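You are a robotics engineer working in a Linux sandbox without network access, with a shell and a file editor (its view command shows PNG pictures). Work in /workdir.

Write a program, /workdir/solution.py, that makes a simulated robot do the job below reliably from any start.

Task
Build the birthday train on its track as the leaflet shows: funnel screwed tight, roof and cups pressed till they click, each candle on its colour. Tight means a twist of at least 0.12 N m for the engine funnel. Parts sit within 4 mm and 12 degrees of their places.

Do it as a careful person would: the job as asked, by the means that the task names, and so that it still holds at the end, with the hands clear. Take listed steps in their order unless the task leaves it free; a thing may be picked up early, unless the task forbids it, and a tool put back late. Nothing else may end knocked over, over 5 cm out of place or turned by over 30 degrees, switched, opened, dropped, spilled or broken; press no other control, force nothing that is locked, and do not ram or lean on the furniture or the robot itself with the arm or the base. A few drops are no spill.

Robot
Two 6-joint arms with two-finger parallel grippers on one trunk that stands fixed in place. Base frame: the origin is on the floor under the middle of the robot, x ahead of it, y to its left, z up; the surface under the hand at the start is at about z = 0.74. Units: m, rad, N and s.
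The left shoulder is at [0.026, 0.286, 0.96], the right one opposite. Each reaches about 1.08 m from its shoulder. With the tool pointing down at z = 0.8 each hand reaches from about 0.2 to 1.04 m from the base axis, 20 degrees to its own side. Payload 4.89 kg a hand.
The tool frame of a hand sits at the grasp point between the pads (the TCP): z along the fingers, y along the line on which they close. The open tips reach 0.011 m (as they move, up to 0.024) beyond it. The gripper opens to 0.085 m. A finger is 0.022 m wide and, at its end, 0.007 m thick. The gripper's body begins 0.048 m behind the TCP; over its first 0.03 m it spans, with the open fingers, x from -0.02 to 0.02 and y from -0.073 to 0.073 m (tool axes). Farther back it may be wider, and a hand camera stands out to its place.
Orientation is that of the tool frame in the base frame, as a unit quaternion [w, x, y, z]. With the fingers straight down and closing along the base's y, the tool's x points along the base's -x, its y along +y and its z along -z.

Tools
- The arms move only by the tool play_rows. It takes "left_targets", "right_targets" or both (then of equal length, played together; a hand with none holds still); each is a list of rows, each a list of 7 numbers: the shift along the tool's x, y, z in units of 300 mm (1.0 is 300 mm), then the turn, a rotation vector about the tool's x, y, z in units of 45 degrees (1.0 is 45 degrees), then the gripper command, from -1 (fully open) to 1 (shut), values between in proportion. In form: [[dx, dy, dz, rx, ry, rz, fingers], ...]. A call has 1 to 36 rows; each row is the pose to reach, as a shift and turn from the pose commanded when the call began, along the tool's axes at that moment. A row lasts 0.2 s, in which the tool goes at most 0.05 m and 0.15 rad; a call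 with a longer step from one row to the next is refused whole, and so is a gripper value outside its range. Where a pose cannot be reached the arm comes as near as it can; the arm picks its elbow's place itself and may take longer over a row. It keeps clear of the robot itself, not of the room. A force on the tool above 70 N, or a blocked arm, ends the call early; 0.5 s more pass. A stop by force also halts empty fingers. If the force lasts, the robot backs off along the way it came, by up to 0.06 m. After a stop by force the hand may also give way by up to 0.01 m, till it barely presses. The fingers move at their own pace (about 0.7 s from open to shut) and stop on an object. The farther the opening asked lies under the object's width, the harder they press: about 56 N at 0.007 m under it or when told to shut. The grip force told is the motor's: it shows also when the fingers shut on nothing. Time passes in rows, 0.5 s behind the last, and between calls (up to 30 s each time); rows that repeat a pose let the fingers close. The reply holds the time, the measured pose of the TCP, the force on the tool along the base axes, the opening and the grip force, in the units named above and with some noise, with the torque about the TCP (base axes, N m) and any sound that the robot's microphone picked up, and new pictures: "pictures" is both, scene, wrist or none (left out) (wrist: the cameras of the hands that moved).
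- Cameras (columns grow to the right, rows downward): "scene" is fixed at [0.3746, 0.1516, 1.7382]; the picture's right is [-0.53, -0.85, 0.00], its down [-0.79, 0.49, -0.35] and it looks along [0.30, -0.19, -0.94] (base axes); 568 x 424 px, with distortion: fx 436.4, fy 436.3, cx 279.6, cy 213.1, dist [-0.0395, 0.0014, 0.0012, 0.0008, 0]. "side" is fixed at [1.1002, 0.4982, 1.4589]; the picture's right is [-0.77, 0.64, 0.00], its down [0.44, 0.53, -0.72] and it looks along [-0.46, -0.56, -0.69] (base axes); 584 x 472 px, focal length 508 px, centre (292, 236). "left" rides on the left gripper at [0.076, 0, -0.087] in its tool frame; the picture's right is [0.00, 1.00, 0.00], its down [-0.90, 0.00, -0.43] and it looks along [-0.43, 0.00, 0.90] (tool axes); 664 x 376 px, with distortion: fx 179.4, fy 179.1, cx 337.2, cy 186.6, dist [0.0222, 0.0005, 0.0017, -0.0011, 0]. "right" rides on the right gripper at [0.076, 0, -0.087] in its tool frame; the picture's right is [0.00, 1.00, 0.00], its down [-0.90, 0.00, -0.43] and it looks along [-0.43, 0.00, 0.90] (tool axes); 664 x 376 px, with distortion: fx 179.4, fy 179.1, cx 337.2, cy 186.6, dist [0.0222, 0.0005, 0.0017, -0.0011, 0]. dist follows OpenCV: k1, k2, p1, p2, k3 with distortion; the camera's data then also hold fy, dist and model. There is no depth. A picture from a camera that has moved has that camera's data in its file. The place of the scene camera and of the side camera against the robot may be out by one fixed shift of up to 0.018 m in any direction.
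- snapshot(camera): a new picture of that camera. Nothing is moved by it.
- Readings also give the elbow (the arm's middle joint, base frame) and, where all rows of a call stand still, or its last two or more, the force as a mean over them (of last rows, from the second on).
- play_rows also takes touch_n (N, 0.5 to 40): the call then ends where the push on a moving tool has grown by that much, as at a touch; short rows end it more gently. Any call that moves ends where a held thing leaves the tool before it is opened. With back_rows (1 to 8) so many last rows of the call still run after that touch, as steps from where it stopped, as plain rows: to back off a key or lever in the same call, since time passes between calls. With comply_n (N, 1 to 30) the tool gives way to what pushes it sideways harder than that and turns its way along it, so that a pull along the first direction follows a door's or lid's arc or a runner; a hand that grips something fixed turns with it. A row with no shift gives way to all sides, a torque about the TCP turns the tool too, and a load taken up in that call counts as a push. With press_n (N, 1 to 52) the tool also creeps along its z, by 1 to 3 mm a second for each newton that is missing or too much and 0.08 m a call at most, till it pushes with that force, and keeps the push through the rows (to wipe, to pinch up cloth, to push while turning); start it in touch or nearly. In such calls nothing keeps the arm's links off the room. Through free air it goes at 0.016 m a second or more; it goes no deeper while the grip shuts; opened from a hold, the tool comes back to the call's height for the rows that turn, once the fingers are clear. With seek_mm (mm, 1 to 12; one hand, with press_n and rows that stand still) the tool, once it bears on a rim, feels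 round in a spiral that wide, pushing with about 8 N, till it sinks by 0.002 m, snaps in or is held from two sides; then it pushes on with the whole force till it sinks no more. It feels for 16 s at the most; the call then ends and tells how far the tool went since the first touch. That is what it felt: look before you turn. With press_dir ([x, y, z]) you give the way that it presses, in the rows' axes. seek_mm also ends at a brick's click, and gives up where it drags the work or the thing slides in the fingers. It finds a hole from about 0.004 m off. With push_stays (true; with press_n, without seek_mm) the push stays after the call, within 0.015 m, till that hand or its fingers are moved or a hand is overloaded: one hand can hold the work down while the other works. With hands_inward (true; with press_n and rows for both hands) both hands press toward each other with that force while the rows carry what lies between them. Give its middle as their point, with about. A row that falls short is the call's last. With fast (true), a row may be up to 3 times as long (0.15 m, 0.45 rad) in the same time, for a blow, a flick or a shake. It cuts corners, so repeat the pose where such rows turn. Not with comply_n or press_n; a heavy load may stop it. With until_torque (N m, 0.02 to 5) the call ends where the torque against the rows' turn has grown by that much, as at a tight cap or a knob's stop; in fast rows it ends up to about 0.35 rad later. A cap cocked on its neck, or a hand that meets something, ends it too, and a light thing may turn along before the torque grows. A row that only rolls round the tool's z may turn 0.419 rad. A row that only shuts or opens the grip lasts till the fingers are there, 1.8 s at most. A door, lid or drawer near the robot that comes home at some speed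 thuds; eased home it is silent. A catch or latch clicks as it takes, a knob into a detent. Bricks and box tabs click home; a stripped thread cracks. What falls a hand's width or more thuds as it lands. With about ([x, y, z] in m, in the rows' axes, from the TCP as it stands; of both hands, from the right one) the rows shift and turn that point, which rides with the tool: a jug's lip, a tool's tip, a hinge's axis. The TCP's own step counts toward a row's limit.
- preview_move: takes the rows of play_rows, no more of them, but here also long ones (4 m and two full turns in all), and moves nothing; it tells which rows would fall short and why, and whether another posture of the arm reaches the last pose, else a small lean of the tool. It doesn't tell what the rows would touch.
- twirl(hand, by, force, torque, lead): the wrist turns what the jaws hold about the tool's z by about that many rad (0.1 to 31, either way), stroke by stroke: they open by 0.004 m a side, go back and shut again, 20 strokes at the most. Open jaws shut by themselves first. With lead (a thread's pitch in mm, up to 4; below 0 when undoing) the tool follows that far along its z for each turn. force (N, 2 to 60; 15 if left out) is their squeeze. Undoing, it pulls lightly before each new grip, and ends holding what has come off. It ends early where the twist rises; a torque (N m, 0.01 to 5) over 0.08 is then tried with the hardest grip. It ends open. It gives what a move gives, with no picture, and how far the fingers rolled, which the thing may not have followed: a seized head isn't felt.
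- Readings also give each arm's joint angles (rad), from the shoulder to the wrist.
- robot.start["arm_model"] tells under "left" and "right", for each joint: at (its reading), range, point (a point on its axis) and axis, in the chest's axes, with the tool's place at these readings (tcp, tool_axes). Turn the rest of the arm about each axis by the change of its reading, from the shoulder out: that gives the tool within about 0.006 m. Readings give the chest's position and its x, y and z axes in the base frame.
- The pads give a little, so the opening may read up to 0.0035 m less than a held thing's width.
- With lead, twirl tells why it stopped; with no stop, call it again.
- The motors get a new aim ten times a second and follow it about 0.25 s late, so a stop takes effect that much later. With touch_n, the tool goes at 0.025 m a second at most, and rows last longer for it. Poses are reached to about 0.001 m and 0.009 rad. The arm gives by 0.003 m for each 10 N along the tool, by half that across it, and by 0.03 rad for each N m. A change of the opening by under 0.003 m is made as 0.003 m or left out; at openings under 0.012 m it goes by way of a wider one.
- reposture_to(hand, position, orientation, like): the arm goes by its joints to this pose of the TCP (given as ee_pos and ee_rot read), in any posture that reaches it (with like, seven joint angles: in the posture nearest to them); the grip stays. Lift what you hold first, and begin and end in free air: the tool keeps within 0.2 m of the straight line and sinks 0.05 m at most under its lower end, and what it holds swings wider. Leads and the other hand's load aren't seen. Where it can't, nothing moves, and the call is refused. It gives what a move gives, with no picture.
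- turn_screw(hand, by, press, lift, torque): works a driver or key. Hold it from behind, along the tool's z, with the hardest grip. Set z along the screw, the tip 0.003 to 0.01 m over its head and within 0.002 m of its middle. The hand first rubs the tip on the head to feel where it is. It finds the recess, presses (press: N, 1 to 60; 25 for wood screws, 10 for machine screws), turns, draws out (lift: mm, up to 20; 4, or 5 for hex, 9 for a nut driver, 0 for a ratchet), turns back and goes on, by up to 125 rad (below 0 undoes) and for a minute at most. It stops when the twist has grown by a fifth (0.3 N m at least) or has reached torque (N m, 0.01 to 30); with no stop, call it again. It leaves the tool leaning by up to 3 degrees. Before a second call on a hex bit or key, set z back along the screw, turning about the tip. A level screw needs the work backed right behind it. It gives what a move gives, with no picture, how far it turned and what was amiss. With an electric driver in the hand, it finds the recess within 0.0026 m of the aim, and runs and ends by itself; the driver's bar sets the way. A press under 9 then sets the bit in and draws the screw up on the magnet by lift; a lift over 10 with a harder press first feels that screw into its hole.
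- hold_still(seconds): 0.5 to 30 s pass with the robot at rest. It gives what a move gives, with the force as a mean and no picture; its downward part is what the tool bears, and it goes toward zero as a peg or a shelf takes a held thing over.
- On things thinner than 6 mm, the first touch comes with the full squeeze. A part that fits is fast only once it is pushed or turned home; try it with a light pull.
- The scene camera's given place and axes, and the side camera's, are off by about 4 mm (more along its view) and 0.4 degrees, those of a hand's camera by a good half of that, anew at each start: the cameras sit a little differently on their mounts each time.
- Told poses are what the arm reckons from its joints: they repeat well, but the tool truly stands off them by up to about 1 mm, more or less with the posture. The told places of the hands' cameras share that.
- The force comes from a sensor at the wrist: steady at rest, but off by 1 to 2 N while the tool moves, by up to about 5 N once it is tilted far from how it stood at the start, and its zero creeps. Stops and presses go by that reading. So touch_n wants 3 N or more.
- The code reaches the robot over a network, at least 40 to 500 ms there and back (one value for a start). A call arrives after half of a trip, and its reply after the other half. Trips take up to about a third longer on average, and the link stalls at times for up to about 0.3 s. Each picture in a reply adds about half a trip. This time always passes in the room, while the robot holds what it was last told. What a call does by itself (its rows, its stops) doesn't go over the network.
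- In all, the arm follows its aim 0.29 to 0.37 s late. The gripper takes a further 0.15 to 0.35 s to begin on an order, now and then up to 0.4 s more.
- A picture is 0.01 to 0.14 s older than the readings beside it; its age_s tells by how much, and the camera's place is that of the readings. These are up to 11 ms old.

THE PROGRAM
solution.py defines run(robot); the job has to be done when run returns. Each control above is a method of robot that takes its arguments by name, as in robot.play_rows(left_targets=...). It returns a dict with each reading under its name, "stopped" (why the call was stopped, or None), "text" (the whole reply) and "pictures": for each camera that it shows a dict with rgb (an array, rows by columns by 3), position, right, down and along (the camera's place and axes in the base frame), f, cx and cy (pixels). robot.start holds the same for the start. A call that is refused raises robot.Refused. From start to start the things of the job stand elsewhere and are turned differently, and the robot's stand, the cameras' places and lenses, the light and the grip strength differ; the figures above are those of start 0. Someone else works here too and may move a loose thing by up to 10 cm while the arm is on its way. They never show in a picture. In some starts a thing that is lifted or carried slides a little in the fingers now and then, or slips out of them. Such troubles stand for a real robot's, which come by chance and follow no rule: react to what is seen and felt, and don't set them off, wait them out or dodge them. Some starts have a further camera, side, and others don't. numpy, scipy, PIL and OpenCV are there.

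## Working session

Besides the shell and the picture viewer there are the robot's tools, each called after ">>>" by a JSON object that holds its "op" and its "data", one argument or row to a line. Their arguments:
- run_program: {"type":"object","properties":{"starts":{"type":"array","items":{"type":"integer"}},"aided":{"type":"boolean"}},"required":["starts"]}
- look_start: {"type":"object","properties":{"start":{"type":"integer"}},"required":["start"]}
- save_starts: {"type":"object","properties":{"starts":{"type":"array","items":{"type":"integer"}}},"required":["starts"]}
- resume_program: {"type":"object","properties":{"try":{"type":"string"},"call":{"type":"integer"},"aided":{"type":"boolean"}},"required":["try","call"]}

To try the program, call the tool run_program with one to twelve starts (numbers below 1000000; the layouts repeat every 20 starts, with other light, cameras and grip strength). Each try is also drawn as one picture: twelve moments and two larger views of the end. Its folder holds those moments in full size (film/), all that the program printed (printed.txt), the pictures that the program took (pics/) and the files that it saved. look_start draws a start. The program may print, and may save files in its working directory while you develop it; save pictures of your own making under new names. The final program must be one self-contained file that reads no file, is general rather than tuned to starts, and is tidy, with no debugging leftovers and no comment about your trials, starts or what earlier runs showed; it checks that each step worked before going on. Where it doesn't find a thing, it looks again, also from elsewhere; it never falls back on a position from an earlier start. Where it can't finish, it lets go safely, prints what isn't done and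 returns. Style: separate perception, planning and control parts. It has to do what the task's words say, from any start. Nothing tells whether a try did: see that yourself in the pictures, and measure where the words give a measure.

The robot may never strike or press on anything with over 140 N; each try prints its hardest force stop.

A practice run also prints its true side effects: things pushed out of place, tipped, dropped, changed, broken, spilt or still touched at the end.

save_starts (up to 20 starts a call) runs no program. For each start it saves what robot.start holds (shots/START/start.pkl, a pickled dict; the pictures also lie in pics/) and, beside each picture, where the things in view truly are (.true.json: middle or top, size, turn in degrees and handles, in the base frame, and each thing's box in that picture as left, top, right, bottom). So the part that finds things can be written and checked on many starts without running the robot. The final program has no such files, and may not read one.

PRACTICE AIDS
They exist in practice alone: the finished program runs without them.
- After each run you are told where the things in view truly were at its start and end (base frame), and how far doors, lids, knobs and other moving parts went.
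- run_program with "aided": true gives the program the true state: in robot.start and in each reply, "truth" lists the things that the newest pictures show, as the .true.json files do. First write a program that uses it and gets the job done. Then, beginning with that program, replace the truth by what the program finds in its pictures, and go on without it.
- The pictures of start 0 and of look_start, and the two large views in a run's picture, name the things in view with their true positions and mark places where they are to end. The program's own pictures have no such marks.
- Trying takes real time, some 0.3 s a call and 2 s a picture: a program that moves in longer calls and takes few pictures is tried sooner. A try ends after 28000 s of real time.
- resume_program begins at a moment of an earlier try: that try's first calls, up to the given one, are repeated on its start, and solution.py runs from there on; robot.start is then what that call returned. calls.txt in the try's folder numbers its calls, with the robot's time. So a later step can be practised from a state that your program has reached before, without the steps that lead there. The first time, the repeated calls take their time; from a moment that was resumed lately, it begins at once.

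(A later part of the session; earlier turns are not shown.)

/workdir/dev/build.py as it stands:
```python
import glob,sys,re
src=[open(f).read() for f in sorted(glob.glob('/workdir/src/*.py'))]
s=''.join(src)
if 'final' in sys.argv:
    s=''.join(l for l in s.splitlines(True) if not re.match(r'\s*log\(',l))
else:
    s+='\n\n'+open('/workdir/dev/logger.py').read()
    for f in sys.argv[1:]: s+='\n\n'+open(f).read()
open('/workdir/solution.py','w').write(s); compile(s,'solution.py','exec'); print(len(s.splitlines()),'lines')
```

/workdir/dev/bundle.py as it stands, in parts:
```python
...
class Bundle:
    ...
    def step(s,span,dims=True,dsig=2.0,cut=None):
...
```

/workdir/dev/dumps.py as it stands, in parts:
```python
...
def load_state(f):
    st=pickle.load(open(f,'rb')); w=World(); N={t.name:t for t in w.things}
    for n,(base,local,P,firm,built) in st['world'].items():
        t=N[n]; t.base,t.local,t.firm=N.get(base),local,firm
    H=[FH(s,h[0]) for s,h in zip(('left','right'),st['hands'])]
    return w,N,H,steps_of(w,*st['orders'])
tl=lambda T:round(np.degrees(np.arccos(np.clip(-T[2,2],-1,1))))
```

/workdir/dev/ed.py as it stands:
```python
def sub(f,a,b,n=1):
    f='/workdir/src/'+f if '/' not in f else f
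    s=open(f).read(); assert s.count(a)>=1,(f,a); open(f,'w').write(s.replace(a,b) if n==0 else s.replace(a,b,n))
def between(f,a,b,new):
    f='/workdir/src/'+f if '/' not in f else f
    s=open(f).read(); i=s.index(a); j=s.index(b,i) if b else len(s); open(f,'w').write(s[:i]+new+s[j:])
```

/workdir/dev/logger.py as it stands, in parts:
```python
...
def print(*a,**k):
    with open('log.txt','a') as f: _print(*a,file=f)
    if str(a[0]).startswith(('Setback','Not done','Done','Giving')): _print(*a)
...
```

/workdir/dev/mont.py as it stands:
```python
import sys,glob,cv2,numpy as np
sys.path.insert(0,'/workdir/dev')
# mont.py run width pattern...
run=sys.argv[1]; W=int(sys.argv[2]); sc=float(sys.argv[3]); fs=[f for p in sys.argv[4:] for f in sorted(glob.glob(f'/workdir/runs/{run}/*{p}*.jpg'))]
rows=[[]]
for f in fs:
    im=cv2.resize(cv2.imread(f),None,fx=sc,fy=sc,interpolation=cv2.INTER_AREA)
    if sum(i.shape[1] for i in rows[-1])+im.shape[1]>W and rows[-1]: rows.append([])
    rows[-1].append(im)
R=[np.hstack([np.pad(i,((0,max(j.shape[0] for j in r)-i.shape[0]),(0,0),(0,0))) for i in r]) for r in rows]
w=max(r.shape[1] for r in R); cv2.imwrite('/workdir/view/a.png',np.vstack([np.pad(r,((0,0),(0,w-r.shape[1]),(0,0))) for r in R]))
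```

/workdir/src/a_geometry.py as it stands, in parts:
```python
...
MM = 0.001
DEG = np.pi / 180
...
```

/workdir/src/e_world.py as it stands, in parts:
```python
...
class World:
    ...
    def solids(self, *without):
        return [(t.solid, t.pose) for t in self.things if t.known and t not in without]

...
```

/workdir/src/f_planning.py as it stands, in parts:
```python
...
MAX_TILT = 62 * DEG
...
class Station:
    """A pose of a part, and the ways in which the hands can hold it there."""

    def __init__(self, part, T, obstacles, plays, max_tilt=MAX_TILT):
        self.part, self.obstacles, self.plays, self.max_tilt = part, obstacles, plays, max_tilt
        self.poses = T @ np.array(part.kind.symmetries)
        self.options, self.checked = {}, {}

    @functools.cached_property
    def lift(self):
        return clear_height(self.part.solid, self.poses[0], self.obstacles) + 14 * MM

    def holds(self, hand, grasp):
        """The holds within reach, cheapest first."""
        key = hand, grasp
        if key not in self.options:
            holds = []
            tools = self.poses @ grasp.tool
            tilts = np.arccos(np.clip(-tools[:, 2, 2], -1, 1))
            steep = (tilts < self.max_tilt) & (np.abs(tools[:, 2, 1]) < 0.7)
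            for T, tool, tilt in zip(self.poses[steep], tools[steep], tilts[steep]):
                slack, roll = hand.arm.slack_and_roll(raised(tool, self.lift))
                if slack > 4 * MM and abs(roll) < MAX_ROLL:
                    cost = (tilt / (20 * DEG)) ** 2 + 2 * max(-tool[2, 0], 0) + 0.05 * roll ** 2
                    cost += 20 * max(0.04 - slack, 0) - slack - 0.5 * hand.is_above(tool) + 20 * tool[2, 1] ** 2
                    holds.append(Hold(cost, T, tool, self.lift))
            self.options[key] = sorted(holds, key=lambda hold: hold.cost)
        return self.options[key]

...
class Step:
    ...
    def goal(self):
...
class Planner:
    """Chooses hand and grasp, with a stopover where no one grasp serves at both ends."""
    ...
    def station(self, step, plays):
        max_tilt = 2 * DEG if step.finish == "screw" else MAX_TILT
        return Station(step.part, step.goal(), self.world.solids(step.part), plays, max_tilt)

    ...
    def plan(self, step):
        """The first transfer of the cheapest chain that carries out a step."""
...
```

```bash
cd /workdir; export OMP_NUM_THREADS=1; cat > dev/e1.py <<'E'
exec(open('/workdir/dev/ed.py').read())
sub('f_planning.py','''    """A pose of a part, and the ways in which the hands can hold it there."""

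    def __init__(self, part, T, obstacles, plays, max_tilt=MAX_TILT):
        self.part, self.obstacles, self.plays, self.max_tilt = part, obstacles, plays, max_tilt
''','''    """A pose of a part, and the ways in which the hands can hold it there; to be turned, only along its axis."""

    def __init__(self, part, T, obstacles, plays, turned=False):
        self.part, self.obstacles, self.plays, self.turned = part, obstacles, plays, turned
''')
sub('f_planning.py','''            steep = (tilts < self.max_tilt) & (np.abs(tools[:, 2, 1]) < 0.7)
''','''            steep = (tilts < MAX_TILT) & (np.abs(tools[:, 2, 1]) < 0.7)
            steep &= not self.turned or np.abs(grasp.tool[:2, 2:]).max() < 1 * MM
''')
sub('f_planning.py','''        max_tilt = 2 * DEG if step.finish == "screw" else MAX_TILT
        return Station(step.part, step.goal(), self.world.solids(step.part), plays, max_tilt)''','''        return Station(step.part, step.goal(), self.world.solids(step.part), plays, step.finish == "screw")''')
E
python dev/e1.py; python dev/build.py; cat > dev/q3.py <<'E'
exec(open('/workdir/dev/dumps.py').read())
w,N,H,steps=load_state('runs/018_start18/state36.pkl'); P=Planner(w,H); t0=time.time()
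p=P.plan(steps[3]); print(p.cost,p.grasp.penalty,tl(p.pick.tool),p.step.base,tl(p.place.tool),time.time()-t0)
E
python dev/q3.py
```

```text
2136 lines
3.0183946424158767 0.0 10 None 10 0.4224061965942383
```

>>> {"op": "run_program", "data": {
  "starts": [18,20,21,22,23,24,25,26,27,28]
}}

```text
start 18: the program ran to its end; ended at 871 s after 353 calls; force stops 0; side effects: none; picture: runs/019_start18/film.png
truly, at the start (base frame, m): train track middle [0.789, -0.133, 0.759], turned -89.0 degrees; engine chassis middle [0.632, 0.223, 0.774], turned 153.0 degrees; engine boiler middle [0.487, 0.282, 0.758], turned 69.0 degrees; engine cab middle [0.982, 0.192, 0.76], turned 161.0 degrees; train wagon middle [0.496, 0.095, 0.754], turned -60.0 degrees; birthday candle middle [0.798, -0.424, 0.78], turned -88.0 degrees; train wagon middle [0.498, -0.13, 0.754], turned 66.0 degrees; birthday candle middle [0.714, -0.426, 0.78], turned -88.0 degrees; train wagon middle [0.465, -0.016, 0.754], turned 162.0 degrees; birthday candle middle [0.84, -0.423, 0.78], turned -88.0 degrees; train wagon middle [0.666, -0.12, 0.754], turned 64.0 degrees; birthday candle middle [0.756, -0.425, 0.78], turned -88.0 degrees; sun figure middle [0.775, 0.23, 0.791], turned -92.0 degrees; number figure middle [0.773, 0.166, 0.791], turned -92.0 degrees; engine funnel middle [0.978, 0.306, 0.754], turned 59.0 degrees; cab roof middle [0.862, 0.25, 0.747], turned -86.0 degrees
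truly, at the end (base frame, m): train track middle [0.789, -0.133, 0.759], turned -89.0 degrees; engine chassis middle [0.77, 0.031, 0.785], turned -88.0 degrees; engine boiler middle [0.769, 0.05, 0.791], turned -87.0 degrees; engine cab middle [0.771, -0.001, 0.793], turned -88.0 degrees; train wagon middle [0.773, -0.072, 0.765], turned -89.0 degrees; birthday candle middle [0.773, -0.072, 0.807], turned -59.0 degrees; train wagon middle [0.774, -0.153, 0.765], turned -90.0 degrees; birthday candle middle [0.774, -0.153, 0.807], turned -60.0 degrees; train wagon middle [0.774, -0.233, 0.765], turned -88.0 degrees; birthday candle middle [0.774, -0.233, 0.807], turned -83.0 degrees; train wagon middle [0.776, -0.313, 0.765], turned -89.0 degrees; birthday candle middle [0.776, -0.313, 0.807], turned -74.0 degrees; sun figure middle [0.826, -0.019, 0.797], turned -89.0 degrees; number figure middle [0.83, -0.204, 0.797], turned -90.0 degrees; engine funnel middle [0.77, 0.052, 0.817], turned -120.0 degrees; cab roof middle [0.772, -0.002, 0.821], turned -88.0 degrees
Done: the train is built

start 20: the program ran to its end; ended at 871 s after 371 calls; force stops 0; side effects: none; picture: runs/019_start20/film.png
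truly, at the start (base frame, m): train track middle [0.796, -0.083, 0.759], turned -90.0 degrees; engine chassis middle [0.678, 0.132, 0.774], turned -94.0 degrees; engine boiler middle [0.654, 0.27, 0.758], turned 8.0 degrees; engine cab middle [0.954, 0.198, 0.76], turned 92.0 degrees; train wagon middle [0.674, -0.013, 0.754], turned -90.0 degrees; birthday candle middle [0.732, -0.428, 0.78], turned -69.0 degrees; train wagon middle [0.537, 0.048, 0.754], turned 8.0 degrees; birthday candle middle [0.654, -0.458, 0.78], turned -69.0 degrees; train wagon middle [0.614, -0.282, 0.754], turned -38.0 degrees; birthday candle middle [0.772, -0.413, 0.78], turned -69.0 degrees; train wagon middle [0.4, 0.024, 0.754], turned -27.0 degrees; birthday candle middle [0.693, -0.443, 0.78], turned -69.0 degrees; sun figure middle [0.83, 0.306, 0.791], turned -74.0 degrees; number figure middle [0.849, 0.244, 0.791], turned -74.0 degrees; engine funnel middle [0.503, -0.171, 0.754], turned -68.0 degrees; cab roof middle [0.665, 0.345, 0.747], turned 149.0 degrees
truly, at the end (base frame, m): train track middle [0.796, -0.083, 0.759], turned -90.0 degrees; engine chassis middle [0.78, 0.08, 0.785], turned -90.0 degrees; engine boiler middle [0.78, 0.099, 0.791], turned -90.0 degrees; engine cab middle [0.78, 0.048, 0.793], turned 180.0 degrees; train wagon middle [0.779, -0.022, 0.765], turned -90.0 degrees; birthday candle middle [0.779, -0.023, 0.807], turned -43.0 degrees; train wagon middle [0.78, -0.102, 0.765], turned -89.0 degrees; birthday candle middle [0.779, -0.102, 0.807], turned -43.0 degrees; train wagon middle [0.78, -0.183, 0.765], turned -90.0 degrees; birthday candle middle [0.78, -0.183, 0.807], turned -61.0 degrees; train wagon middle [0.781, -0.263, 0.765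], turned -90.0 degrees; birthday candle middle [0.781, -0.264, 0.807], turned -57.0 degrees; sun figure middle [0.835, 0.03, 0.797], turned -90.0 degrees; number figure middle [0.835, -0.154, 0.797], turned -90.0 degrees; engine funnel middle [0.78, 0.102, 0.817], turned -48.0 degrees; cab roof middle [0.78, 0.048, 0.821], turned -180.0 degrees
Setback: the pink wagon slipped out of the fingers
Setback: the pink wagon does not sit in its place
Setback: the pink wagon does not sit in its place
Done: the train is built

start 21: the program ran to its end; ended at 776 s after 334 calls; force stops 0; side effects: none; picture: runs/019_start21/film.png
truly, at the start (base frame, m): train track middle [0.747, -0.059, 0.759], turned -92.0 degrees; engine chassis middle [0.582, 0.35, 0.774], turned 98.0 degrees; engine boiler middle [0.81, 0.443, 0.758], turned -57.0 degrees; engine cab middle [0.647, 0.137, 0.76], turned -67.0 degrees; train wagon middle [0.582, -0.055, 0.754], turned 66.0 degrees; birthday candle middle [0.611, -0.379, 0.78], turned -86.0 degrees; train wagon middle [0.44, 0.125, 0.754], turned -47.0 degrees; birthday candle middle [0.527, -0.385, 0.78], turned -86.0 degrees; train wagon middle [0.637, -0.181, 0.754], turned -95.0 degrees; birthday candle middle [0.653, -0.377, 0.78], turned -86.0 degrees; train wagon middle [0.619, 0.065, 0.754], turned 1.0 degrees; birthday candle middle [0.569, -0.382, 0.78], turned -86.0 degrees; sun figure middle [0.786, 0.342, 0.791], turned -92.0 degrees; number figure middle [0.784, 0.277, 0.791], turned -92.0 degrees; engine funnel middle [0.408, -0.046, 0.754], turned 77.0 degrees; cab roof middle [0.409, 0.283, 0.747], turned 176.0 degrees
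truly, at the end (base frame, m): train track middle [0.747, -0.059, 0.759], turned -92.0 degrees; engine chassis middle [0.736, 0.104, 0.785], turned -91.0 degrees; engine boiler middle [0.736, 0.122, 0.791], turned -91.0 degrees; engine cab middle [0.735, 0.071, 0.793], turned -91.0 degrees; train wagon middle [0.733, 0.002, 0.765], turned -91.0 degrees; birthday candle middle [0.733, 0.002, 0.807], turned -49.0 degrees; train wagon middle [0.731, -0.079, 0.765], turned -93.0 degrees; birthday candle middle [0.731, -0.079, 0.807], turned -63.0 degrees; train wagon middle [0.727, -0.16, 0.765], turned -91.0 degrees; birthday candle middle [0.727, -0.16, 0.807], turned -62.0 degrees; train wagon middle [0.725, -0.239, 0.765], turned -91.0 degrees; birthday candle middle [0.725, -0.24, 0.807], turned -80.0 degrees; sun figure middle [0.789, 0.053, 0.797], turned 89.0 degrees; number figure middle [0.784, -0.132, 0.797], turned -92.0 degrees; engine funnel middle [0.736, 0.125, 0.817], turned 88.0 degrees; cab roof middle [0.735, 0.071, 0.821], turned 179.0 degrees
Done: the train is built

start 22: the program ran to its end; ended at 747 s after 329 calls; force stops 0; side effects: none; picture: runs/019_start22/film.png
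truly, at the start (base frame, m): train track middle [0.746, -0.133, 0.759], turned -90.0 degrees; engine chassis middle [0.562, 0.134, 0.774], turned 28.0 degrees; engine boiler middle [0.839, 0.165, 0.758], turned 166.0 degrees; engine cab middle [0.668, 0.231, 0.76], turned -54.0 degrees; train wagon middle [0.454, -0.085, 0.754], turned -88.0 degrees; birthday candle middle [0.714, -0.501, 0.78], turned -91.0 degrees; train wagon middle [0.503, 0.029, 0.754], turned -162.0 degrees; birthday candle middle [0.63, -0.5, 0.78], turned -91.0 degrees; train wagon middle [0.565, -0.41, 0.754], turned -67.0 degrees; birthday candle middle [0.756, -0.502, 0.78], turned -91.0 degrees; train wagon middle [0.558, -0.206, 0.754], turned 79.0 degrees; birthday candle middle [0.672, -0.501, 0.78], turned -91.0 degrees; sun figure middle [0.74, 0.231, 0.791], turned -76.0 degrees; number figure middle [0.755, 0.168, 0.791], turned -76.0 degrees; engine funnel middle [0.672, 0.294, 0.754], turned -165.0 degrees; cab roof middle [0.544, 0.259, 0.747], turned 101.0 degrees
truly, at the end (base frame, m): train track middle [0.746, -0.133, 0.759], turned -90.0 degrees; engine chassis middle [0.73, 0.031, 0.785], turned -90.0 degrees; engine boiler middle [0.73, 0.049, 0.791], turned -90.0 degrees; engine cab middle [0.73, -0.002, 0.793], turned -90.0 degrees; train wagon middle [0.729, -0.071, 0.765], turned -90.0 degrees; birthday candle middle [0.729, -0.072, 0.807], turned -58.0 degrees; train wagon middle [0.73, -0.151, 0.765], turned -90.0 degrees; birthday candle middle [0.729, -0.152, 0.807], turned -54.0 degrees; train wagon middle [0.729, -0.232, 0.765], turned -90.0 degrees; birthday candle middle [0.729, -0.233, 0.807], turned -75.0 degrees; train wagon middle [0.729, -0.311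, 0.765], turned -89.0 degrees; birthday candle middle [0.73, -0.311, 0.807], turned -74.0 degrees; sun figure middle [0.785, -0.02, 0.797], turned -90.0 degrees; number figure middle [0.786, -0.205, 0.797], turned -90.0 degrees; engine funnel middle [0.73, 0.052, 0.817], turned 168.0 degrees; cab roof middle [0.73, -0.002, 0.821], turned 90.0 degrees
Setback: the yellow wagon slipped out of the fingers
Done: the train is built

start 23: the program ran to its end; ended at 974 s after 391 calls; force stops 0; side effects: none; picture: runs/019_start23/film.png
truly, at the start (base frame, m): train track middle [0.772, -0.082, 0.759], turned -91.0 degrees; engine chassis middle [0.664, 0.348, 0.774], turned 133.0 degrees; engine boiler middle [0.634, -0.073, 0.758], turned 5.0 degrees; engine cab middle [0.433, 0.051, 0.76], turned 146.0 degrees; train wagon middle [0.597, 0.09, 0.754], turned 70.0 degrees; birthday candle middle [0.75, -0.393, 0.78], turned -94.0 degrees; train wagon middle [0.531, -0.074, 0.754], turned 70.0 degrees; birthday candle middle [0.667, -0.387, 0.78], turned -94.0 degrees; train wagon middle [0.61, -0.19, 0.754], turned 10.0 degrees; birthday candle middle [0.792, -0.396, 0.78], turned -94.0 degrees; train wagon middle [0.627, 0.216, 0.754], turned 96.0 degrees; birthday candle middle [0.708, -0.39, 0.78], turned -94.0 degrees; sun figure middle [0.903, 0.174, 0.791], turned -60.0 degrees; number figure middle [0.936, 0.118, 0.791], turned -60.0 degrees; engine funnel middle [0.514, 0.112, 0.754], turned 151.0 degrees; cab roof middle [0.759, 0.228, 0.747], turned -131.0 degrees
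truly, at the end (base frame, m): train track middle [0.772, -0.082, 0.759], turned -91.0 degrees; engine chassis middle [0.759, 0.081, 0.785], turned -90.0 degrees; engine boiler middle [0.759, 0.1, 0.791], turned -90.0 degrees; engine cab middle [0.759, 0.049, 0.793], turned -179.0 degrees; train wagon middle [0.757, -0.021, 0.765], turned -91.0 degrees; birthday candle middle [0.757, -0.021, 0.807], turned -77.0 degrees; train wagon middle [0.756, -0.101, 0.765], turned -91.0 degrees; birthday candle middle [0.755, -0.101, 0.807], turned -76.0 degrees; train wagon middle [0.753, -0.181, 0.765], turned -91.0 degrees; birthday candle middle [0.753, -0.181, 0.807], turned -88.0 degrees; train wagon middle [0.753, -0.261, 0.765], turned -90.0 degrees; birthday candle middle [0.753, -0.262, 0.807], turned -89.0 degrees; sun figure middle [0.814, 0.03, 0.797], turned -91.0 degrees; number figure middle [0.81, -0.155, 0.797], turned -91.0 degrees; engine funnel middle [0.759, 0.103, 0.817], turned 137.0 degrees; cab roof middle [0.759, 0.049, 0.821], turned -90.0 degrees
Setback: the cup 4 is not where it was
Setback: the cup 4 is not where it was
Setback: the cup 4 is not where it was
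Setback: the cup 4 does not sit in its place
Setback: the cup 4 is not where it was
Done: the train is built

start 24: the program ran to its end; ended at 1619 s after 662 calls; force stops 0; side effects: none; picture: runs/019_start24/film.png
truly, at the start (base frame, m): train track middle [0.842, 0.02, 0.759], turned -88.0 degrees; engine chassis middle [0.499, 0.122, 0.774], turned 106.0 degrees; engine boiler middle [0.537, 0.33, 0.758], turned 124.0 degrees; engine cab middle [0.58, 0.163, 0.76], turned -73.0 degrees; train wagon middle [0.689, -0.077, 0.754], turned -167.0 degrees; birthday candle middle [0.821, -0.339, 0.78], turned -91.0 degrees; train wagon middle [0.67, 0.162, 0.754], turned -67.0 degrees; birthday candle middle [0.738, -0.338, 0.78], turned -91.0 degrees; train wagon middle [0.498, -0.263, 0.754], turned -9.0 degrees; birthday candle middle [0.863, -0.34, 0.78], turned -91.0 degrees; train wagon middle [0.653, -0.172, 0.754], turned -180.0 degrees; birthday candle middle [0.78, -0.338, 0.78], turned -91.0 degrees; sun figure middle [0.84, 0.421, 0.791], turned -88.0 degrees; number figure middle [0.842, 0.356, 0.791], turned -88.0 degrees; engine funnel middle [0.684, 0.38, 0.754], turned 82.0 degrees; cab roof middle [0.742, 0.461, 0.747], turned -51.0 degrees
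truly, at the end (base frame, m): train track middle [0.842, 0.02, 0.759], turned -88.0 degrees; engine chassis middle [0.821, 0.183, 0.785], turned -87.0 degrees; engine boiler middle [0.819, 0.202, 0.791], turned -87.0 degrees; engine cab middle [0.822, 0.152, 0.793], turned -87.0 degrees; train wagon middle [0.824, 0.082, 0.765], turned -89.0 degrees; birthday candle middle [0.825, 0.082, 0.807], turned 168.0 degrees; train wagon middle [0.826, 0.002, 0.765], turned -88.0 degrees; birthday candle middle [0.825, 0.002, 0.807], turned -67.0 degrees; train wagon middle [0.829, -0.078, 0.765], turned -87.0 degrees; birthday candle middle [0.829, -0.079, 0.807], turned -71.0 degrees; train wagon middle [0.832, -0.159, 0.765], turned -88.0 degrees; birthday candle middle [0.832, -0.159, 0.807], turned -91.0 degrees; sun figure middle [0.84, 0.421, 0.791], turned -88.0 degrees; number figure middle [0.884, 0.008, 0.789], turned 90.0 degrees; engine funnel middle [0.82, 0.205, 0.817], turned 65.0 degrees; cab roof middle [0.822, 0.151, 0.821], turned -87.0 degrees
Setback: the boiler slipped out of the fingers
Setback: the boiler does not sit well in the fingers
Setback: the boiler does not go in
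Setback: the number does not sit in its place
Setback: the number is not to be seen
Setback: the number is not to be seen
Setback: the number is not to be seen
Setback: the number is not to be seen
Setback: the number is not to be seen
Giving up: too many setbacks
Not done: number, sun

start 25: the program ran to its end; ended at 783 s after 345 calls; force stops 0; side effects: none; picture: runs/019_start25/film.png
truly, at the start (base frame, m): train track middle [0.788, -0.082, 0.759], turned -87.0 degrees; engine chassis middle [0.565, 0.091, 0.774], turned -166.0 degrees; engine boiler middle [0.714, 0.229, 0.758], turned 110.0 degrees; engine cab middle [0.673, 0.022, 0.76], turned -7.0 degrees; train wagon middle [0.67, -0.143, 0.754], turned -89.0 degrees; birthday candle middle [0.761, -0.462, 0.78], turned -111.0 degrees; train wagon middle [0.469, -0.172, 0.754], turned -89.0 degrees; birthday candle middle [0.683, -0.433, 0.78], turned -111.0 degrees; train wagon middle [0.666, -0.313, 0.754], turned -83.0 degrees; birthday candle middle [0.801, -0.477, 0.78], turned -111.0 degrees; train wagon middle [0.594, -0.017, 0.754], turned -79.0 degrees; birthday candle middle [0.722, -0.448, 0.78], turned -111.0 degrees; sun figure middle [0.966, 0.271, 0.791], turned -129.0 degrees; number figure middle [0.925, 0.221, 0.791], turned -129.0 degrees; engine funnel middle [0.503, -0.094, 0.754], turned 99.0 degrees; cab roof middle [0.753, 0.352, 0.747], turned -172.0 degrees
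truly, at the end (base frame, m): train track middle [0.788, -0.082, 0.759], turned -87.0 degrees; engine chassis middle [0.764, 0.081, 0.785], turned -86.0 degrees; engine boiler middle [0.762, 0.1, 0.791], turned -86.0 degrees; engine cab middle [0.766, 0.049, 0.793], turned 4.0 degrees; train wagon middle [0.769, -0.022, 0.765], turned -88.0 degrees; birthday candle middle [0.769, -0.022, 0.807], turned -73.0 degrees; train wagon middle [0.772, -0.101, 0.765], turned -87.0 degrees; birthday candle middle [0.772, -0.101, 0.807], turned -78.0 degrees; train wagon middle [0.777, -0.182, 0.765], turned -86.0 degrees; birthday candle middle [0.777, -0.182, 0.807], turned -86.0 degrees; train wagon middle [0.782, -0.262, 0.765], turned -87.0 degrees; birthday candle middle [0.781, -0.262, 0.807], turned -88.0 degrees; sun figure middle [0.821, 0.033, 0.797], turned 93.0 degrees; number figure middle [0.831, -0.151, 0.797], turned -87.0 degrees; engine funnel middle [0.762, 0.102, 0.817], turned 118.0 degrees; cab roof middle [0.766, 0.049, 0.821], turned -176.0 degrees
Done: the train is built

start 26: the program ran to its end; ended at 876 s after 361 calls; force stops 0; side effects: none; picture: runs/019_start26/film.png
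truly, at the start (base frame, m): train track middle [0.896, -0.133, 0.759], turned -90.0 degrees; engine chassis middle [0.652, 0.238, 0.774], turned -137.0 degrees; engine boiler middle [0.888, 0.304, 0.758], turned -25.0 degrees; engine cab middle [0.845, 0.149, 0.76], turned 166.0 degrees; train wagon middle [0.528, -0.106, 0.754], turned 177.0 degrees; birthday candle middle [0.859, -0.434, 0.78], turned -90.0 degrees; train wagon middle [0.75, -0.202, 0.754], turned -58.0 degrees; birthday candle middle [0.775, -0.434, 0.78], turned -90.0 degrees; train wagon middle [0.775, -0.32, 0.754], turned -88.0 degrees; birthday candle middle [0.901, -0.434, 0.78], turned -90.0 degrees; train wagon middle [0.743, 0.007, 0.754], turned -122.0 degrees; birthday candle middle [0.817, -0.434, 0.78], turned -90.0 degrees; sun figure middle [0.933, 0.223, 0.791], turned -92.0 degrees; number figure middle [0.93, 0.159, 0.791], turned -92.0 degrees; engine funnel middle [1.028, 0.22, 0.754], turned -88.0 degrees; cab roof middle [0.614, 0.117, 0.747], turned -110.0 degrees
truly, at the end (base frame, m): train track middle [0.896, -0.133, 0.759], turned -90.0 degrees; engine chassis middle [0.88, 0.03, 0.785], turned -90.0 degrees; engine boiler middle [0.88, 0.049, 0.791], turned -90.0 degrees; engine cab middle [0.881, -0.002, 0.793], turned 0.0 degrees; train wagon middle [0.88, -0.071, 0.765], turned -91.0 degrees; birthday candle middle [0.88, -0.07, 0.807], turned -59.0 degrees; train wagon middle [0.879, -0.151, 0.765], turned -89.0 degrees; birthday candle middle [0.879, -0.151, 0.807], turned -60.0 degrees; train wagon middle [0.879, -0.232, 0.765], turned -90.0 degrees; birthday candle middle [0.879, -0.232, 0.807], turned -83.0 degrees; train wagon middle [0.88, -0.311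, 0.765], turned -89.0 degrees; birthday candle middle [0.88, -0.312, 0.807], turned -90.0 degrees; sun figure middle [0.938, -0.02, 0.797], turned -90.0 degrees; number figure middle [0.935, -0.205, 0.797], turned -89.0 degrees; engine funnel middle [0.881, 0.052, 0.817], turned 153.0 degrees; cab roof middle [0.88, -0.002, 0.821], turned 89.0 degrees
Done: the train is built

start 27: the program ran to its end; ended at 994 s after 386 calls; force stops 0; side effects: none; picture: runs/019_start27/film.png
truly, at the start (base frame, m): train track middle [0.787, -0.083, 0.759], turned -92.0 degrees; engine chassis middle [0.704, 0.36, 0.774], turned 117.0 degrees; engine boiler middle [0.511, 0.201, 0.758], turned 78.0 degrees; engine cab middle [0.673, 0.248, 0.76], turned -79.0 degrees; train wagon middle [0.472, -0.173, 0.754], turned 64.0 degrees; birthday candle middle [0.735, -0.394, 0.78], turned -67.0 degrees; train wagon middle [0.499, -0.027, 0.754], turned 38.0 degrees; birthday candle middle [0.658, -0.428, 0.78], turned -67.0 degrees; train wagon middle [0.461, -0.284, 0.754], turned 18.0 degrees; birthday candle middle [0.773, -0.378, 0.78], turned -67.0 degrees; train wagon middle [0.639, 0.015, 0.754], turned -149.0 degrees; birthday candle middle [0.696, -0.411, 0.78], turned -67.0 degrees; sun figure middle [0.916, 0.292, 0.791], turned -114.0 degrees; number figure middle [0.89, 0.233, 0.791], turned -114.0 degrees; engine funnel middle [0.796, 0.204, 0.754], turned -90.0 degrees; cab roof middle [0.674, 0.109, 0.747], turned 156.0 degrees
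truly, at the end (base frame, m): train track middle [0.787, -0.083, 0.759], turned -91.0 degrees; engine chassis middle [0.775, 0.08, 0.785], turned -91.0 degrees; engine boiler middle [0.775, 0.099, 0.791], turned -92.0 degrees; engine cab middle [0.775, 0.048, 0.793], turned -91.0 degrees; train wagon middle [0.772, -0.023, 0.765], turned -92.0 degrees; birthday candle middle [0.772, -0.023, 0.807], turned -37.0 degrees; train wagon middle [0.77, -0.102, 0.765], turned -91.0 degrees; birthday candle middle [0.769, -0.102, 0.807], turned -46.0 degrees; train wagon middle [0.769, -0.182, 0.765], turned -92.0 degrees; birthday candle middle [0.769, -0.182, 0.807], turned -47.0 degrees; train wagon middle [0.766, -0.262, 0.765], turned -92.0 degrees; birthday candle middle [0.766, -0.262, 0.807], turned -61.0 degrees; sun figure middle [0.829, 0.029, 0.797], turned 89.0 degrees; number figure middle [0.824, -0.156, 0.797], turned -91.0 degrees; engine funnel middle [0.776, 0.102, 0.817], turned -113.0 degrees; cab roof middle [0.775, 0.048, 0.821], turned 179.0 degrees
Setback: the cup 4 does not sit in its place
Setback: the cup 4 is not where it was
Setback: the cup 4 is not where it was
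Setback: the cup 4 is not where it was
Done: the train is built

start 28: the program ran to its end; ended at 807 s after 346 calls; force stops 0; side effects: none; picture: runs/019_start28/film.png
truly, at the start (base frame, m): train track middle [0.846, 0.025, 0.759], turned -90.0 degrees; engine chassis middle [0.531, 0.19, 0.774], turned -6.0 degrees; engine boiler middle [0.777, 0.355, 0.758], turned -6.0 degrees; engine cab middle [0.913, 0.433, 0.76], turned 26.0 degrees; train wagon middle [0.727, -0.11, 0.754], turned -79.0 degrees; birthday candle middle [0.762, -0.259, 0.78], turned -91.0 degrees; train wagon middle [0.684, 0.196, 0.754], turned 76.0 degrees; birthday candle middle [0.678, -0.257, 0.78], turned -91.0 degrees; train wagon middle [0.703, 0.078, 0.754], turned 31.0 degrees; birthday candle middle [0.804, -0.259, 0.78], turned -91.0 degrees; train wagon middle [0.589, -0.121, 0.754], turned 10.0 degrees; birthday candle middle [0.72, -0.258, 0.78], turned -91.0 degrees; sun figure middle [0.954, 0.284, 0.791], turned -71.0 degrees; number figure middle [0.975, 0.222, 0.791], turned -71.0 degrees; engine funnel middle [0.552, 0.089, 0.754], turned 78.0 degrees; cab roof middle [0.729, 0.453, 0.747], turned 172.0 degrees
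truly, at the end (base frame, m): train track middle [0.846, 0.025, 0.759], turned -90.0 degrees; engine chassis middle [0.829, 0.188, 0.785], turned -89.0 degrees; engine boiler middle [0.828, 0.208, 0.791], turned -89.0 degrees; engine cab middle [0.829, 0.157, 0.793], turned 0.0 degrees; train wagon middle [0.829, 0.086, 0.765], turned -89.0 degrees; birthday candle middle [0.829, 0.085, 0.807], turned 151.0 degrees; train wagon middle [0.83, 0.005, 0.765], turned -90.0 degrees; birthday candle middle [0.83, 0.005, 0.807], turned -76.0 degrees; train wagon middle [0.83, -0.074, 0.765], turned -89.0 degrees; birthday candle middle [0.83, -0.074, 0.807], turned -76.0 degrees; train wagon middle [0.831, -0.155, 0.765], turned -90.0 degrees; birthday candle middle [0.831, -0.156, 0.807], turned -90.0 degrees; sun figure middle [0.884, 0.138, 0.797], turned -89.0 degrees; number figure middle [0.885, -0.047, 0.797], turned -90.0 degrees; engine funnel middle [0.828, 0.21, 0.817], turned 71.0 degrees; cab roof middle [0.829, 0.156, 0.821], turned -179.0 degrees
Setback: the teal wagon slipped out of the fingers
Setback: the teal wagon slipped out of the fingers
Done: the train is built
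```

```bash
cd /workdir; show(){ grep -n -B$2 -A$3 "^Setback" runs/019_start$1/log.txt | cut -c1-$4; }; echo 20; show 20 4 4 190; echo; echo 24; show 24 5 3 170 | grep -v "search missing \['number" | head -75
```

```text
20
44-  pressed (0.46 -1.05 -0.37)(0.01 -0.46 -0.03) F (-4.1 0.4 19.7) M [0.14, 0.24, 0.0] gap 0.0 heard: snap
45-  t 309.3 cpu 31 call 98
46--- pink wagon seen True *m0.86(-0.02 -0.27 -0.56)(0.12 -0.06 -0.19) m0.86 m0.68 (0.675 -0.013 0.740)
47-  grip right y tilt 0 gap 46.7 F (-0.3 0.4 0.1) N 53.5 
48:Setback: the pink wagon slipped out of the fingers
49-  SETBACK call 106 t 325.9 [('left', None, '(0.417 0.518 1.071)', 0.0, 0), ('right', 'pink wagon', '(0.716 0.048 0.863)', 0.0392, 0.038)] stopped in row 5 (right hand): the held thing lef
50-  search missing []
51--- pink wagon seen True *m0.90(1.03 -0.31 0.28)(0.34 -0.09 0.97) m0.90 m0.67 (0.651 0.000 0.768)
52-  grip left x tilt 30 gap 55.9 F (-0.4 0.7 0.3) N 52.7 STOPOVER
53-  inhand *m0.91(-0.10 0.02 -0.18)(-0.22 0.06 0.38) m0.92(0.10 -0.05 -0.46)(-0.06 0.14 0.58) gap 55.9
54-  felt (-0.75 -0.36 1.16)(0.03 0.00 -0.21) F (-1.0 0.4 0.5) M [-0.09, -0.04, 0.12] gap 55.9 stopped in row 5 (left hand): touch
55-  placed pink wagon m0.11 REFUTED (-4.05 0.74 -0.85)(-0.92 -2.99 1.04) (204.7 -220.1)
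56:Setback: the pink wagon does not sit in its place
57-  SETBACK call 123 t 375.6 [('left', None, '(0.560 -0.066 0.828)', 0.0748, 0.07400000000000001), ('right', None, '(0.420 -0.520 1.069)', 0.0473, 0.0472)] 
58-  search missing []
59--- pink wagon seen True m0.85 *m0.85(-0.04 -0.10 -0.09)(-0.18 -0.01 0.05) m0.68 (0.560 -0.107 0.768)
60-  grip right x tilt 40 gap 55.9 F (-0.1 0.5 -1.1) N 52.4 STOPOVER
61-  inhand *m0.68(-0.28 0.01 -0.11)(0.03 -0.05 -0.13) m0.69(-0.26 -0.00 -0.22)(0.09 -0.00 -0.13) gap 55.9
62-  felt (0.08 -0.41 0.27)(0.32 0.15 0.30) F (-0.7 0.1 -1.7) M [0.13, -0.3, -0.02] gap 55.9 stopped in row 6 (right hand): touch
63-  placed pink wagon m0.86  (2.42 -2.61 -0.87)(5.71 6.18 0.76) (235.2 -232.5)
64:Setback: the pink wagon does not sit in its place
65-  SETBACK call 139 t 421.1 [('left', None, '(0.419 0.520 1.068)', 0.0829, 0.08280000000000001), ('right', None, '(0.551 -0.090 0.828)', 0.0748, 0.07400000000000001)] 
66-  search missing []
67--- pink wagon seen True *m0.64(-1.71 -1.43 -0.04)(0.15 -0.32 -1.01) m0.62 m0.47 (0.545 -0.095 0.766)
68-  grip left x tilt 59 gap 55.9 F (-0.8 0.3 -0.1) N 53.8 

24
17-  felt (-0.02 -0.49 -0.43)(-0.06 -0.31 0.01) F (0.8 -0.3 0.8) M [0.07, 0.13, 0.02] gap 34.0 stopped in row 24 (left hand): touch
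18-  placed cab m0.84  (0.22 -1.09 0.66)(-0.29 0.32 0.03) 
19-  t 128.4 cpu 25 call 49
20--- boiler seen True *m0.86(0.88 0.37 -0.89)(0.17 -0.17 0.61) m0.85 m0.55 (0.538 0.327 0.740)
21-  grip left y tilt 0 gap 32.7 F (0.2 -0.2 0.4) N 42.5 
22:Setback: the boiler slipped out of the fingers
23-  SETBACK call 56 t 142.5 [('left', 'boiler', '(0.684 0.280 0.842)', 0.0235, 0.024), ('right', None, '(0.420 -0.520 1.069)', 0.0853, 0.085)] stopped in row 14 (left ha
24-  search missing []
25--- boiler seen True *m0.70(-0.60 -2.11 -2.70)(3.66 -7.05 4.02) m0.70 m0.67 m0.40 (0.692 0.241 0.771)
--
29-  felt (-0.07 0.00 0.28)(0.08 -0.24 -0.16) F (-1.7 1.1 2.6) M [0.07, -0.21, 0.23] gap 32.7 stopped in row 5 (left hand): touch
30-  placed boiler m0.68  (0.46 -0.18 -0.33)(-0.01 0.16 0.04) 
31--- boiler seen True *m0.54(-0.13 0.01 0.00)(0.05 -0.03 0.52) m0.52 m0.54 m0.49 (0.539 0.200 0.775)
32-  grip left y tilt 40 gap 32.7 F (2.6 0.1 -0.4) N 42.2 
33-  inhand *m0.14(-0.23 -0.15 -0.11)(0.09 -0.00 -0.07) m0.24(-0.13 -0.25 0.67)(0.42 -6.58 -0.08) gap 32.7
34:Setback: the boiler does not sit well in the fingers
35-  SETBACK call 82 t 288.1 [('left', 'boiler', '(0.820 0.213 0.852)', 0.0327, 0.024), ('right', None, '(0.420 -0.520 1.069)', 0.0853, 0.085)] 
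36-  search missing []
37--- boiler seen True m0.60 m0.60 *m0.61(-0.39 -0.81 -0.33)(-0.20 0.92 3.33) m0.55 (0.526 0.190 0.775)
--
63-  felt (-0.11 0.42 38.77)(0.01 0.06 -0.07) F (-1.0 1.5 2.6) M [0.06, -0.11, 0.22] gap 32.7 stopped in row 3 (left hand): touch
64-  sought (-0.01 0.52 38.77)(0.01 0.06 -0.07) F (-2.2 1.5 7.0) M [-0.02, -0.09, 0.2] gap 32.7 
65-  felt (-0.01 0.52 38.77)(-0.17 -0.12 -0.07) F (-1.5 1.6 2.5) M [0.01, -0.13, 0.25] gap 32.7 stopped in row 3 (left hand): touch
66-  sought (-4.31 4.62 38.67)(-0.53 0.02 -0.14) F (-3.3 -2.4 9.5) M [0.0, -0.1, 0.18] gap 32.7 the left tool went since the first touch: [-0.0044, 0.004, -0.0002]
67-  felt (-4.11 5.52 38.57)(-0.10 0.17 -0.03) F (-2.4 0.5 3.1) M [0.16, -0.11, 0.22] gap 32.7 stopped in row 3 (left hand): touch
68:Setback: the boiler does not go in
69-  SETBACK call 140 t 452.2 [('left', 'boiler', '(0.819 0.216 0.852)', 0.0327, 0.024), ('right', None, '(0.420 -0.520 1.069)', 0.0853, 0.085)] 
70-  search missing []
71--- boiler seen True m0.57 *m0.63(-1.16 -2.11 -0.22)(-0.02 -0.01 9.15) m0.31 (0.529 0.179 0.774)
--
205-  grip left y tilt 20 gap 8.1 F (-0.8 0.1 0.9) N 52.6 
206-  inhand m0.54(0.01 -0.01 -0.01)(0.01 -0.09 -0.00) *m0.69(-4.89 0.09 5.16)(-0.12 -4.58 -0.03) gap 8.1
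207-  target True m0.64(1.28 0.21 0.03)(0.02 -0.03 -0.17)
208-  felt (-0.07 0.07 5.17)(0.25 0.03 0.22) F (-0.6 0.5 2.1) M [-0.07, -0.06, 0.08] gap 8.1 stopped in row 10 (left hand): touch
209-  placed number m0.11 REFUTED (-0.13 -0.09 0.06)(0.02 0.04 0.27) 
210:Setback: the number does not sit in its place
211-  SETBACK call 420 t 1076.8 [('left', None, '(0.884 -0.051 0.891)', 0.0159, 0.016), ('right', None, '(0.421 -0.521 1.070)', 0.0205, 0.02)] 
212-  placed number m0.03 REFUTED (0.22 1.27 0.18)(0.14 0.33 -3.19) 
--
240:Setback: the number is not to be seen
241-  SETBACK call 468 t 1186.6 [('left', None, '(0.420 0.520 1.070)', 0.0853, 0.085), ('right', None, '(0.860 -0.421 1.050)', 0.0853, 0.085)] 
242-  placed number m0.03 REFUTED (0.17 1.24 0.19)(0.04 0.34 -3.14) 
--
270:Setback: the number is not to be seen
271-  SETBACK call 516 t 1293.0 [('left', None, '(0.421 0.521 1.071)', 0.0853, 0.085), ('right', None, '(0.859 -0.421 1.050)', 0.0853, 0.085)] 
272-  placed number m0.04 REFUTED (0.13 1.37 0.20)(0.13 0.33 -3.34) 
--
300:Setback: the number is not to be seen
301-  SETBACK call 564 t 1400.9 [('left', None, '(0.420 0.520 1.070)', 0.0853, 0.085), ('right', None, '(0.861 -0.419 1.050)', 0.0853, 0.085)] 
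302-  placed number m0.02 REFUTED (0.06 0.79 0.12)(0.09 0.22 -2.02) 
--
330:Setback: the number is not to be seen
331-  SETBACK call 612 t 1507.0 [('left', None, '(0.421 0.520 1.070)', 0.0853, 0.085), ('right', None, '(0.861 -0.421 1.050)', 0.0853, 0.085)] 
332-  placed number m0.03 REFUTED (-0.11 1.23 0.21)(-0.04 0.29 -2.95) 
--
360:Setback: the number is not to be seen
361-  SETBACK call 660 t 1614.6 [('left', None, '(0.420 0.521 1.071)', 0.0853, 0.085), ('right', None, '(0.862 -0.421 1.050)', 0.0853, 0.085)] 
362-Giving up: too many setbacks
363-Not done: number, sun
```

```bash
cd /workdir; show(){ grep -n -B$2 -A$3 "^Setback" runs/019_start$1/log.txt | cut -c1-$4; }; echo 23; show 23 5 3 150; echo; echo 27; show 27 7 3 150; grep -A8 -- "-- cab" runs/019_start18/log.txt | cut -c1-150 | head -16
```

```text
23
112-  pressed (0.46 0.59 1.02)(0.01 -0.11 0.18) F (-1.7 -0.1 12.3) M [-0.07, 0.12, -0.02] gap 0.0 
113-  pressed (0.56 0.69 0.82)(0.03 -0.23 0.18) F (-2.5 -0.6 20.1) M [-0.07, 0.09, -0.02] gap 0.0 
114-  pressed (0.46 0.49 -0.28)(0.03 -0.23 0.18) F (-4.5 -0.9 28.2) M [-0.14, 0.23, -0.03] gap 0.0 heard: snap
115-  t 589.7 cpu 56 call 234
116--- cup 4 seen False *m0.34(-0.64 0.87 1.03)(-1.37 2.85 -0.79) m0.15 m0.30 (0.835 -0.508 0.754)
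117:Setback: the cup 4 is not where it was
118-  SETBACK call 236 t 603.0 [('left', None, '(0.419 0.520 1.069)', 0.0522, 0.052), ('right', None, '(0.814 -0.510 0.815)', 0.0444, 0.045)] 
119-  search missing []
120--- cup 4 seen False m0.41 m0.28 *m0.42(-0.91 0.18 2.15)(2.31 1.73 0.64) (0.822 -0.517 0.753)
121:Setback: the cup 4 is not where it was
122-  SETBACK call 241 t 620.0 [('left', None, '(0.419 0.520 1.069)', 0.0522, 0.052), ('right', None, '(0.829 -0.496 0.808)', 0.0451, 0.045)] 
123-  search missing []
124--- cup 4 seen False m0.38 m0.34 *m0.44(-1.74 0.00 2.52)(2.96 1.02 -0.44) (0.822 -0.517 0.753)
125:Setback: the cup 4 is not where it was
126-  SETBACK call 246 t 638.9 [('left', None, '(0.419 0.520 1.069)', 0.0522, 0.052), ('right', None, '(0.828 -0.494 0.807)', 0.0451, 0.045)] 
127-  search missing []
128--- cup 4 seen True m0.46 *m0.51(-0.49 -0.10 3.79)(4.42 11.00 0.40) m0.50 (0.817 -0.507 0.757)
129--- cup 4 seen True m0.51 m0.51 *m0.54(1.08 -0.73 -0.88)(-0.41 2.42 1.14) (0.817 -0.507 0.757)
130-  grip right y tilt 22 gap 27.4 F (0.1 0.0 1.0) N 44.6 STOPOVER
131-  inhand *m0.50(0.13 -0.06 0.08)(0.00 0.02 -0.02) m0.57(0.17 0.01 0.57)(-0.01 0.77 0.01) gap 27.4
132-  felt (-0.46 -0.39 4.48)(0.11 -0.10 -0.00) F (0.7 0.4 2.6) M [-0.13, 0.12, -0.04] gap 27.4 stopped in row 4 (right hand): touch
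133-  placed cup 4 m0.15 REFUTED (-0.44 -1.67 -0.81)(0.70 -0.02 -0.68) 
134:Setback: the cup 4 does not sit in its place
135-  SETBACK call 263 t 695.8 [('left', None, '(0.419 0.520 1.069)', 0.0522, 0.052), ('right', None, '(0.578 -0.206 0.815)', 0.0448, 0.045)] 
136-  search missing []
137--- cup 4 seen False m0.47 *m0.48(0.91 -0.01 -2.61)(0.99 6.14 -0.41) m0.48 (0.586 -0.198 0.753)
138:Setback: the cup 4 is not where it was
139-  SETBACK call 268 t 711.9 [('left', None, '(0.419 0.520 1.069)', 0.0522, 0.052), ('right', None, '(0.570 -0.209 0.806)', 0.0448, 0.045)] 
140-  search missing []
141--- cup 4 seen True *m0.51(0.89 -0.15 -2.48)(-0.12 8.85 -1.33) m0.49 m0.50 (0.587 -0.198 0.751)

27
114--- cup 4 seen True *m0.60(0.68 0.66 -1.68)(-2.88 0.50 0.41) m0.56 m0.57 (0.921 -0.377 0.753)
115--- cup 4 seen True m0.55 *m0.58(0.83 1.19 -3.83)(-0.53 2.05 -4.73) m0.51 (0.919 -0.378 0.753)
116--- cup 4 seen True m0.48 m0.47 *m0.51(1.36 1.53 -1.88)(-3.20 2.41 -0.68) (0.920 -0.375 0.753)
117-  grip right y tilt 13 gap 26.4 F (-0.7 0.6 0.4) N 51.8 STOPOVER
118-  inhand m0.66(0.44 -0.05 0.38)(-0.00 -0.06 -0.00) *m0.76(0.63 0.02 0.57)(0.01 6.17 -0.01) gap 26.4
119-  felt (-0.01 -0.32 1.77)(0.20 0.11 0.32) F (1.9 -1.5 2.0) M [0.16, 0.39, 0.22] gap 26.4 stopped in row 5 (right hand): touch
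120-  placed cup 4 m0.33  (4.10 -2.84 -2.66)(1.60 0.79 -4.20) 
121:Setback: the cup 4 does not sit in its place
122-  SETBACK call 243 t 648.2 [('left', None, '(0.423 0.521 1.072)', 0.0, 0), ('right', None, '(0.570 -0.208 0.815)', 0.0451, 0.045)] 
123-  search missing []
124--- cup 4 seen False m0.40 *m0.47(0.05 -0.06 -1.00)(4.81 6.51 2.56) m0.46 (0.565 -0.198 0.753)
125:Setback: the cup 4 is not where it was
126-  SETBACK call 248 t 665.0 [('left', None, '(0.423 0.521 1.072)', 0.0, 0), ('right', None, '(0.577 -0.218 0.807)', 0.0451, 0.045)] 
127-  search missing []
128--- cup 4 seen False m0.37 *m0.46(0.71 0.38 -0.52)(6.17 9.01 1.84) m0.44 (0.564 -0.198 0.753)
129:Setback: the cup 4 is not where it was
130-  SETBACK call 253 t 683.0 [('left', None, '(0.423 0.521 1.072)', 0.0, 0), ('right', None, '(0.576 -0.218 0.808)', 0.0451, 0.045)] 
131-  search missing []
132--- cup 4 seen True m0.37 m0.51 *m0.51(0.52 -0.26 -1.80)(8.36 9.74 1.36) (0.565 -0.198 0.752)
133--- cup 4 seen False *m0.28(0.25 -0.19 1.27)(0.89 -0.22 0.29) m0.27 m0.24 (0.565 -0.198 0.752)
134:Setback: the cup 4 is not where it was
135-  SETBACK call 261 t 717.5 [('left', None, '(0.423 0.521 1.072)', 0.0, 0), ('right', None, '(0.582 -0.201 0.808)', 0.0451, 0.045)] 
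136-  search missing []
137--- cup 4 seen True m0.49 *m0.51(1.91 0.21 -3.37)(-2.00 7.43 -1.96) m0.50 (0.585 -0.201 0.750)
-- cab seen True m0.91 *m0.91(-0.36 0.12 0.29)(0.08 0.12 -1.32) (0.982 0.192 0.740)
  grip left y tilt 14 gap 34.0 F (0.6 0.4 2.9) N 43.4 STOPOVER
  inhand m0.73(-1.45 0.05 -1.38)(-0.11 0.24 0.14) *m0.93(-0.66 0.07 -3.07)(-0.14 -0.38 0.17) gap 34.0
  felt (-0.15 -0.48 0.22)(-0.09 -0.16 -0.03) F (0.1 0.6 -0.2) M [-0.08, -0.03, -0.01] gap 34.0 stopped in row 6 (left hand): touch
  placed cab m0.98  (0.56 -0.18 0.19)(0.14 0.14 0.09) 
-- cab seen True *m0.92(0.24 -0.60 0.22)(0.00 0.01 -0.22) m0.92 (0.580 0.199 0.740)
  grip left y tilt 0 gap 34.0 F (-0.1 0.2 0.3) N 35.2 
  inhand *m0.90(0.32 0.10 -0.26)(0.02 -0.09 0.07) m0.90(0.45 0.05 -0.45)(0.16 -0.11 0.11) gap 34.0
  target True m0.82(0.14 -0.49 0.25)(-0.04 -0.12 -0.03)
  felt (-0.67 0.04 -0.20)(0.06 0.11 0.18) F (0.3 0.2 0.2) M [-0.05, 0.01, -0.01] gap 34.0 stopped in row 23 (left hand): touch
  placed cab m0.82  (-0.01 -0.89 0.72)(0.04 0.44 0.05) 
  t 167.9 cpu 26 call 62
-- boiler seen True *m0.80(-2.30 -3.44 -0.28)(0.11 0.17 0.34) m0.78 m0.54 (0.486 0.279 0.740)
  grip left y tilt 0 gap 32.8 F (-0.3 0.4 0.0) N 43.3 
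```

```bash
cd /workdir; head -3 runs/019_start23/log.txt | cut -c1-150; head -3 runs/019_start27/log.txt | cut -c1-150; python dev/mont.py 019_start23 1700 0.66 cup_4; cp view/a.png view/b.png; python dev/mont.py 019_start27 1700 0.66 cup_4
```

```text
SURVEY missing ['cup 4']
  search missing ['cup 4']
  search missing ['cup 4']
SURVEY missing ['cup 4']
  search missing ['cup 4']
  search missing ['cup 4']
```

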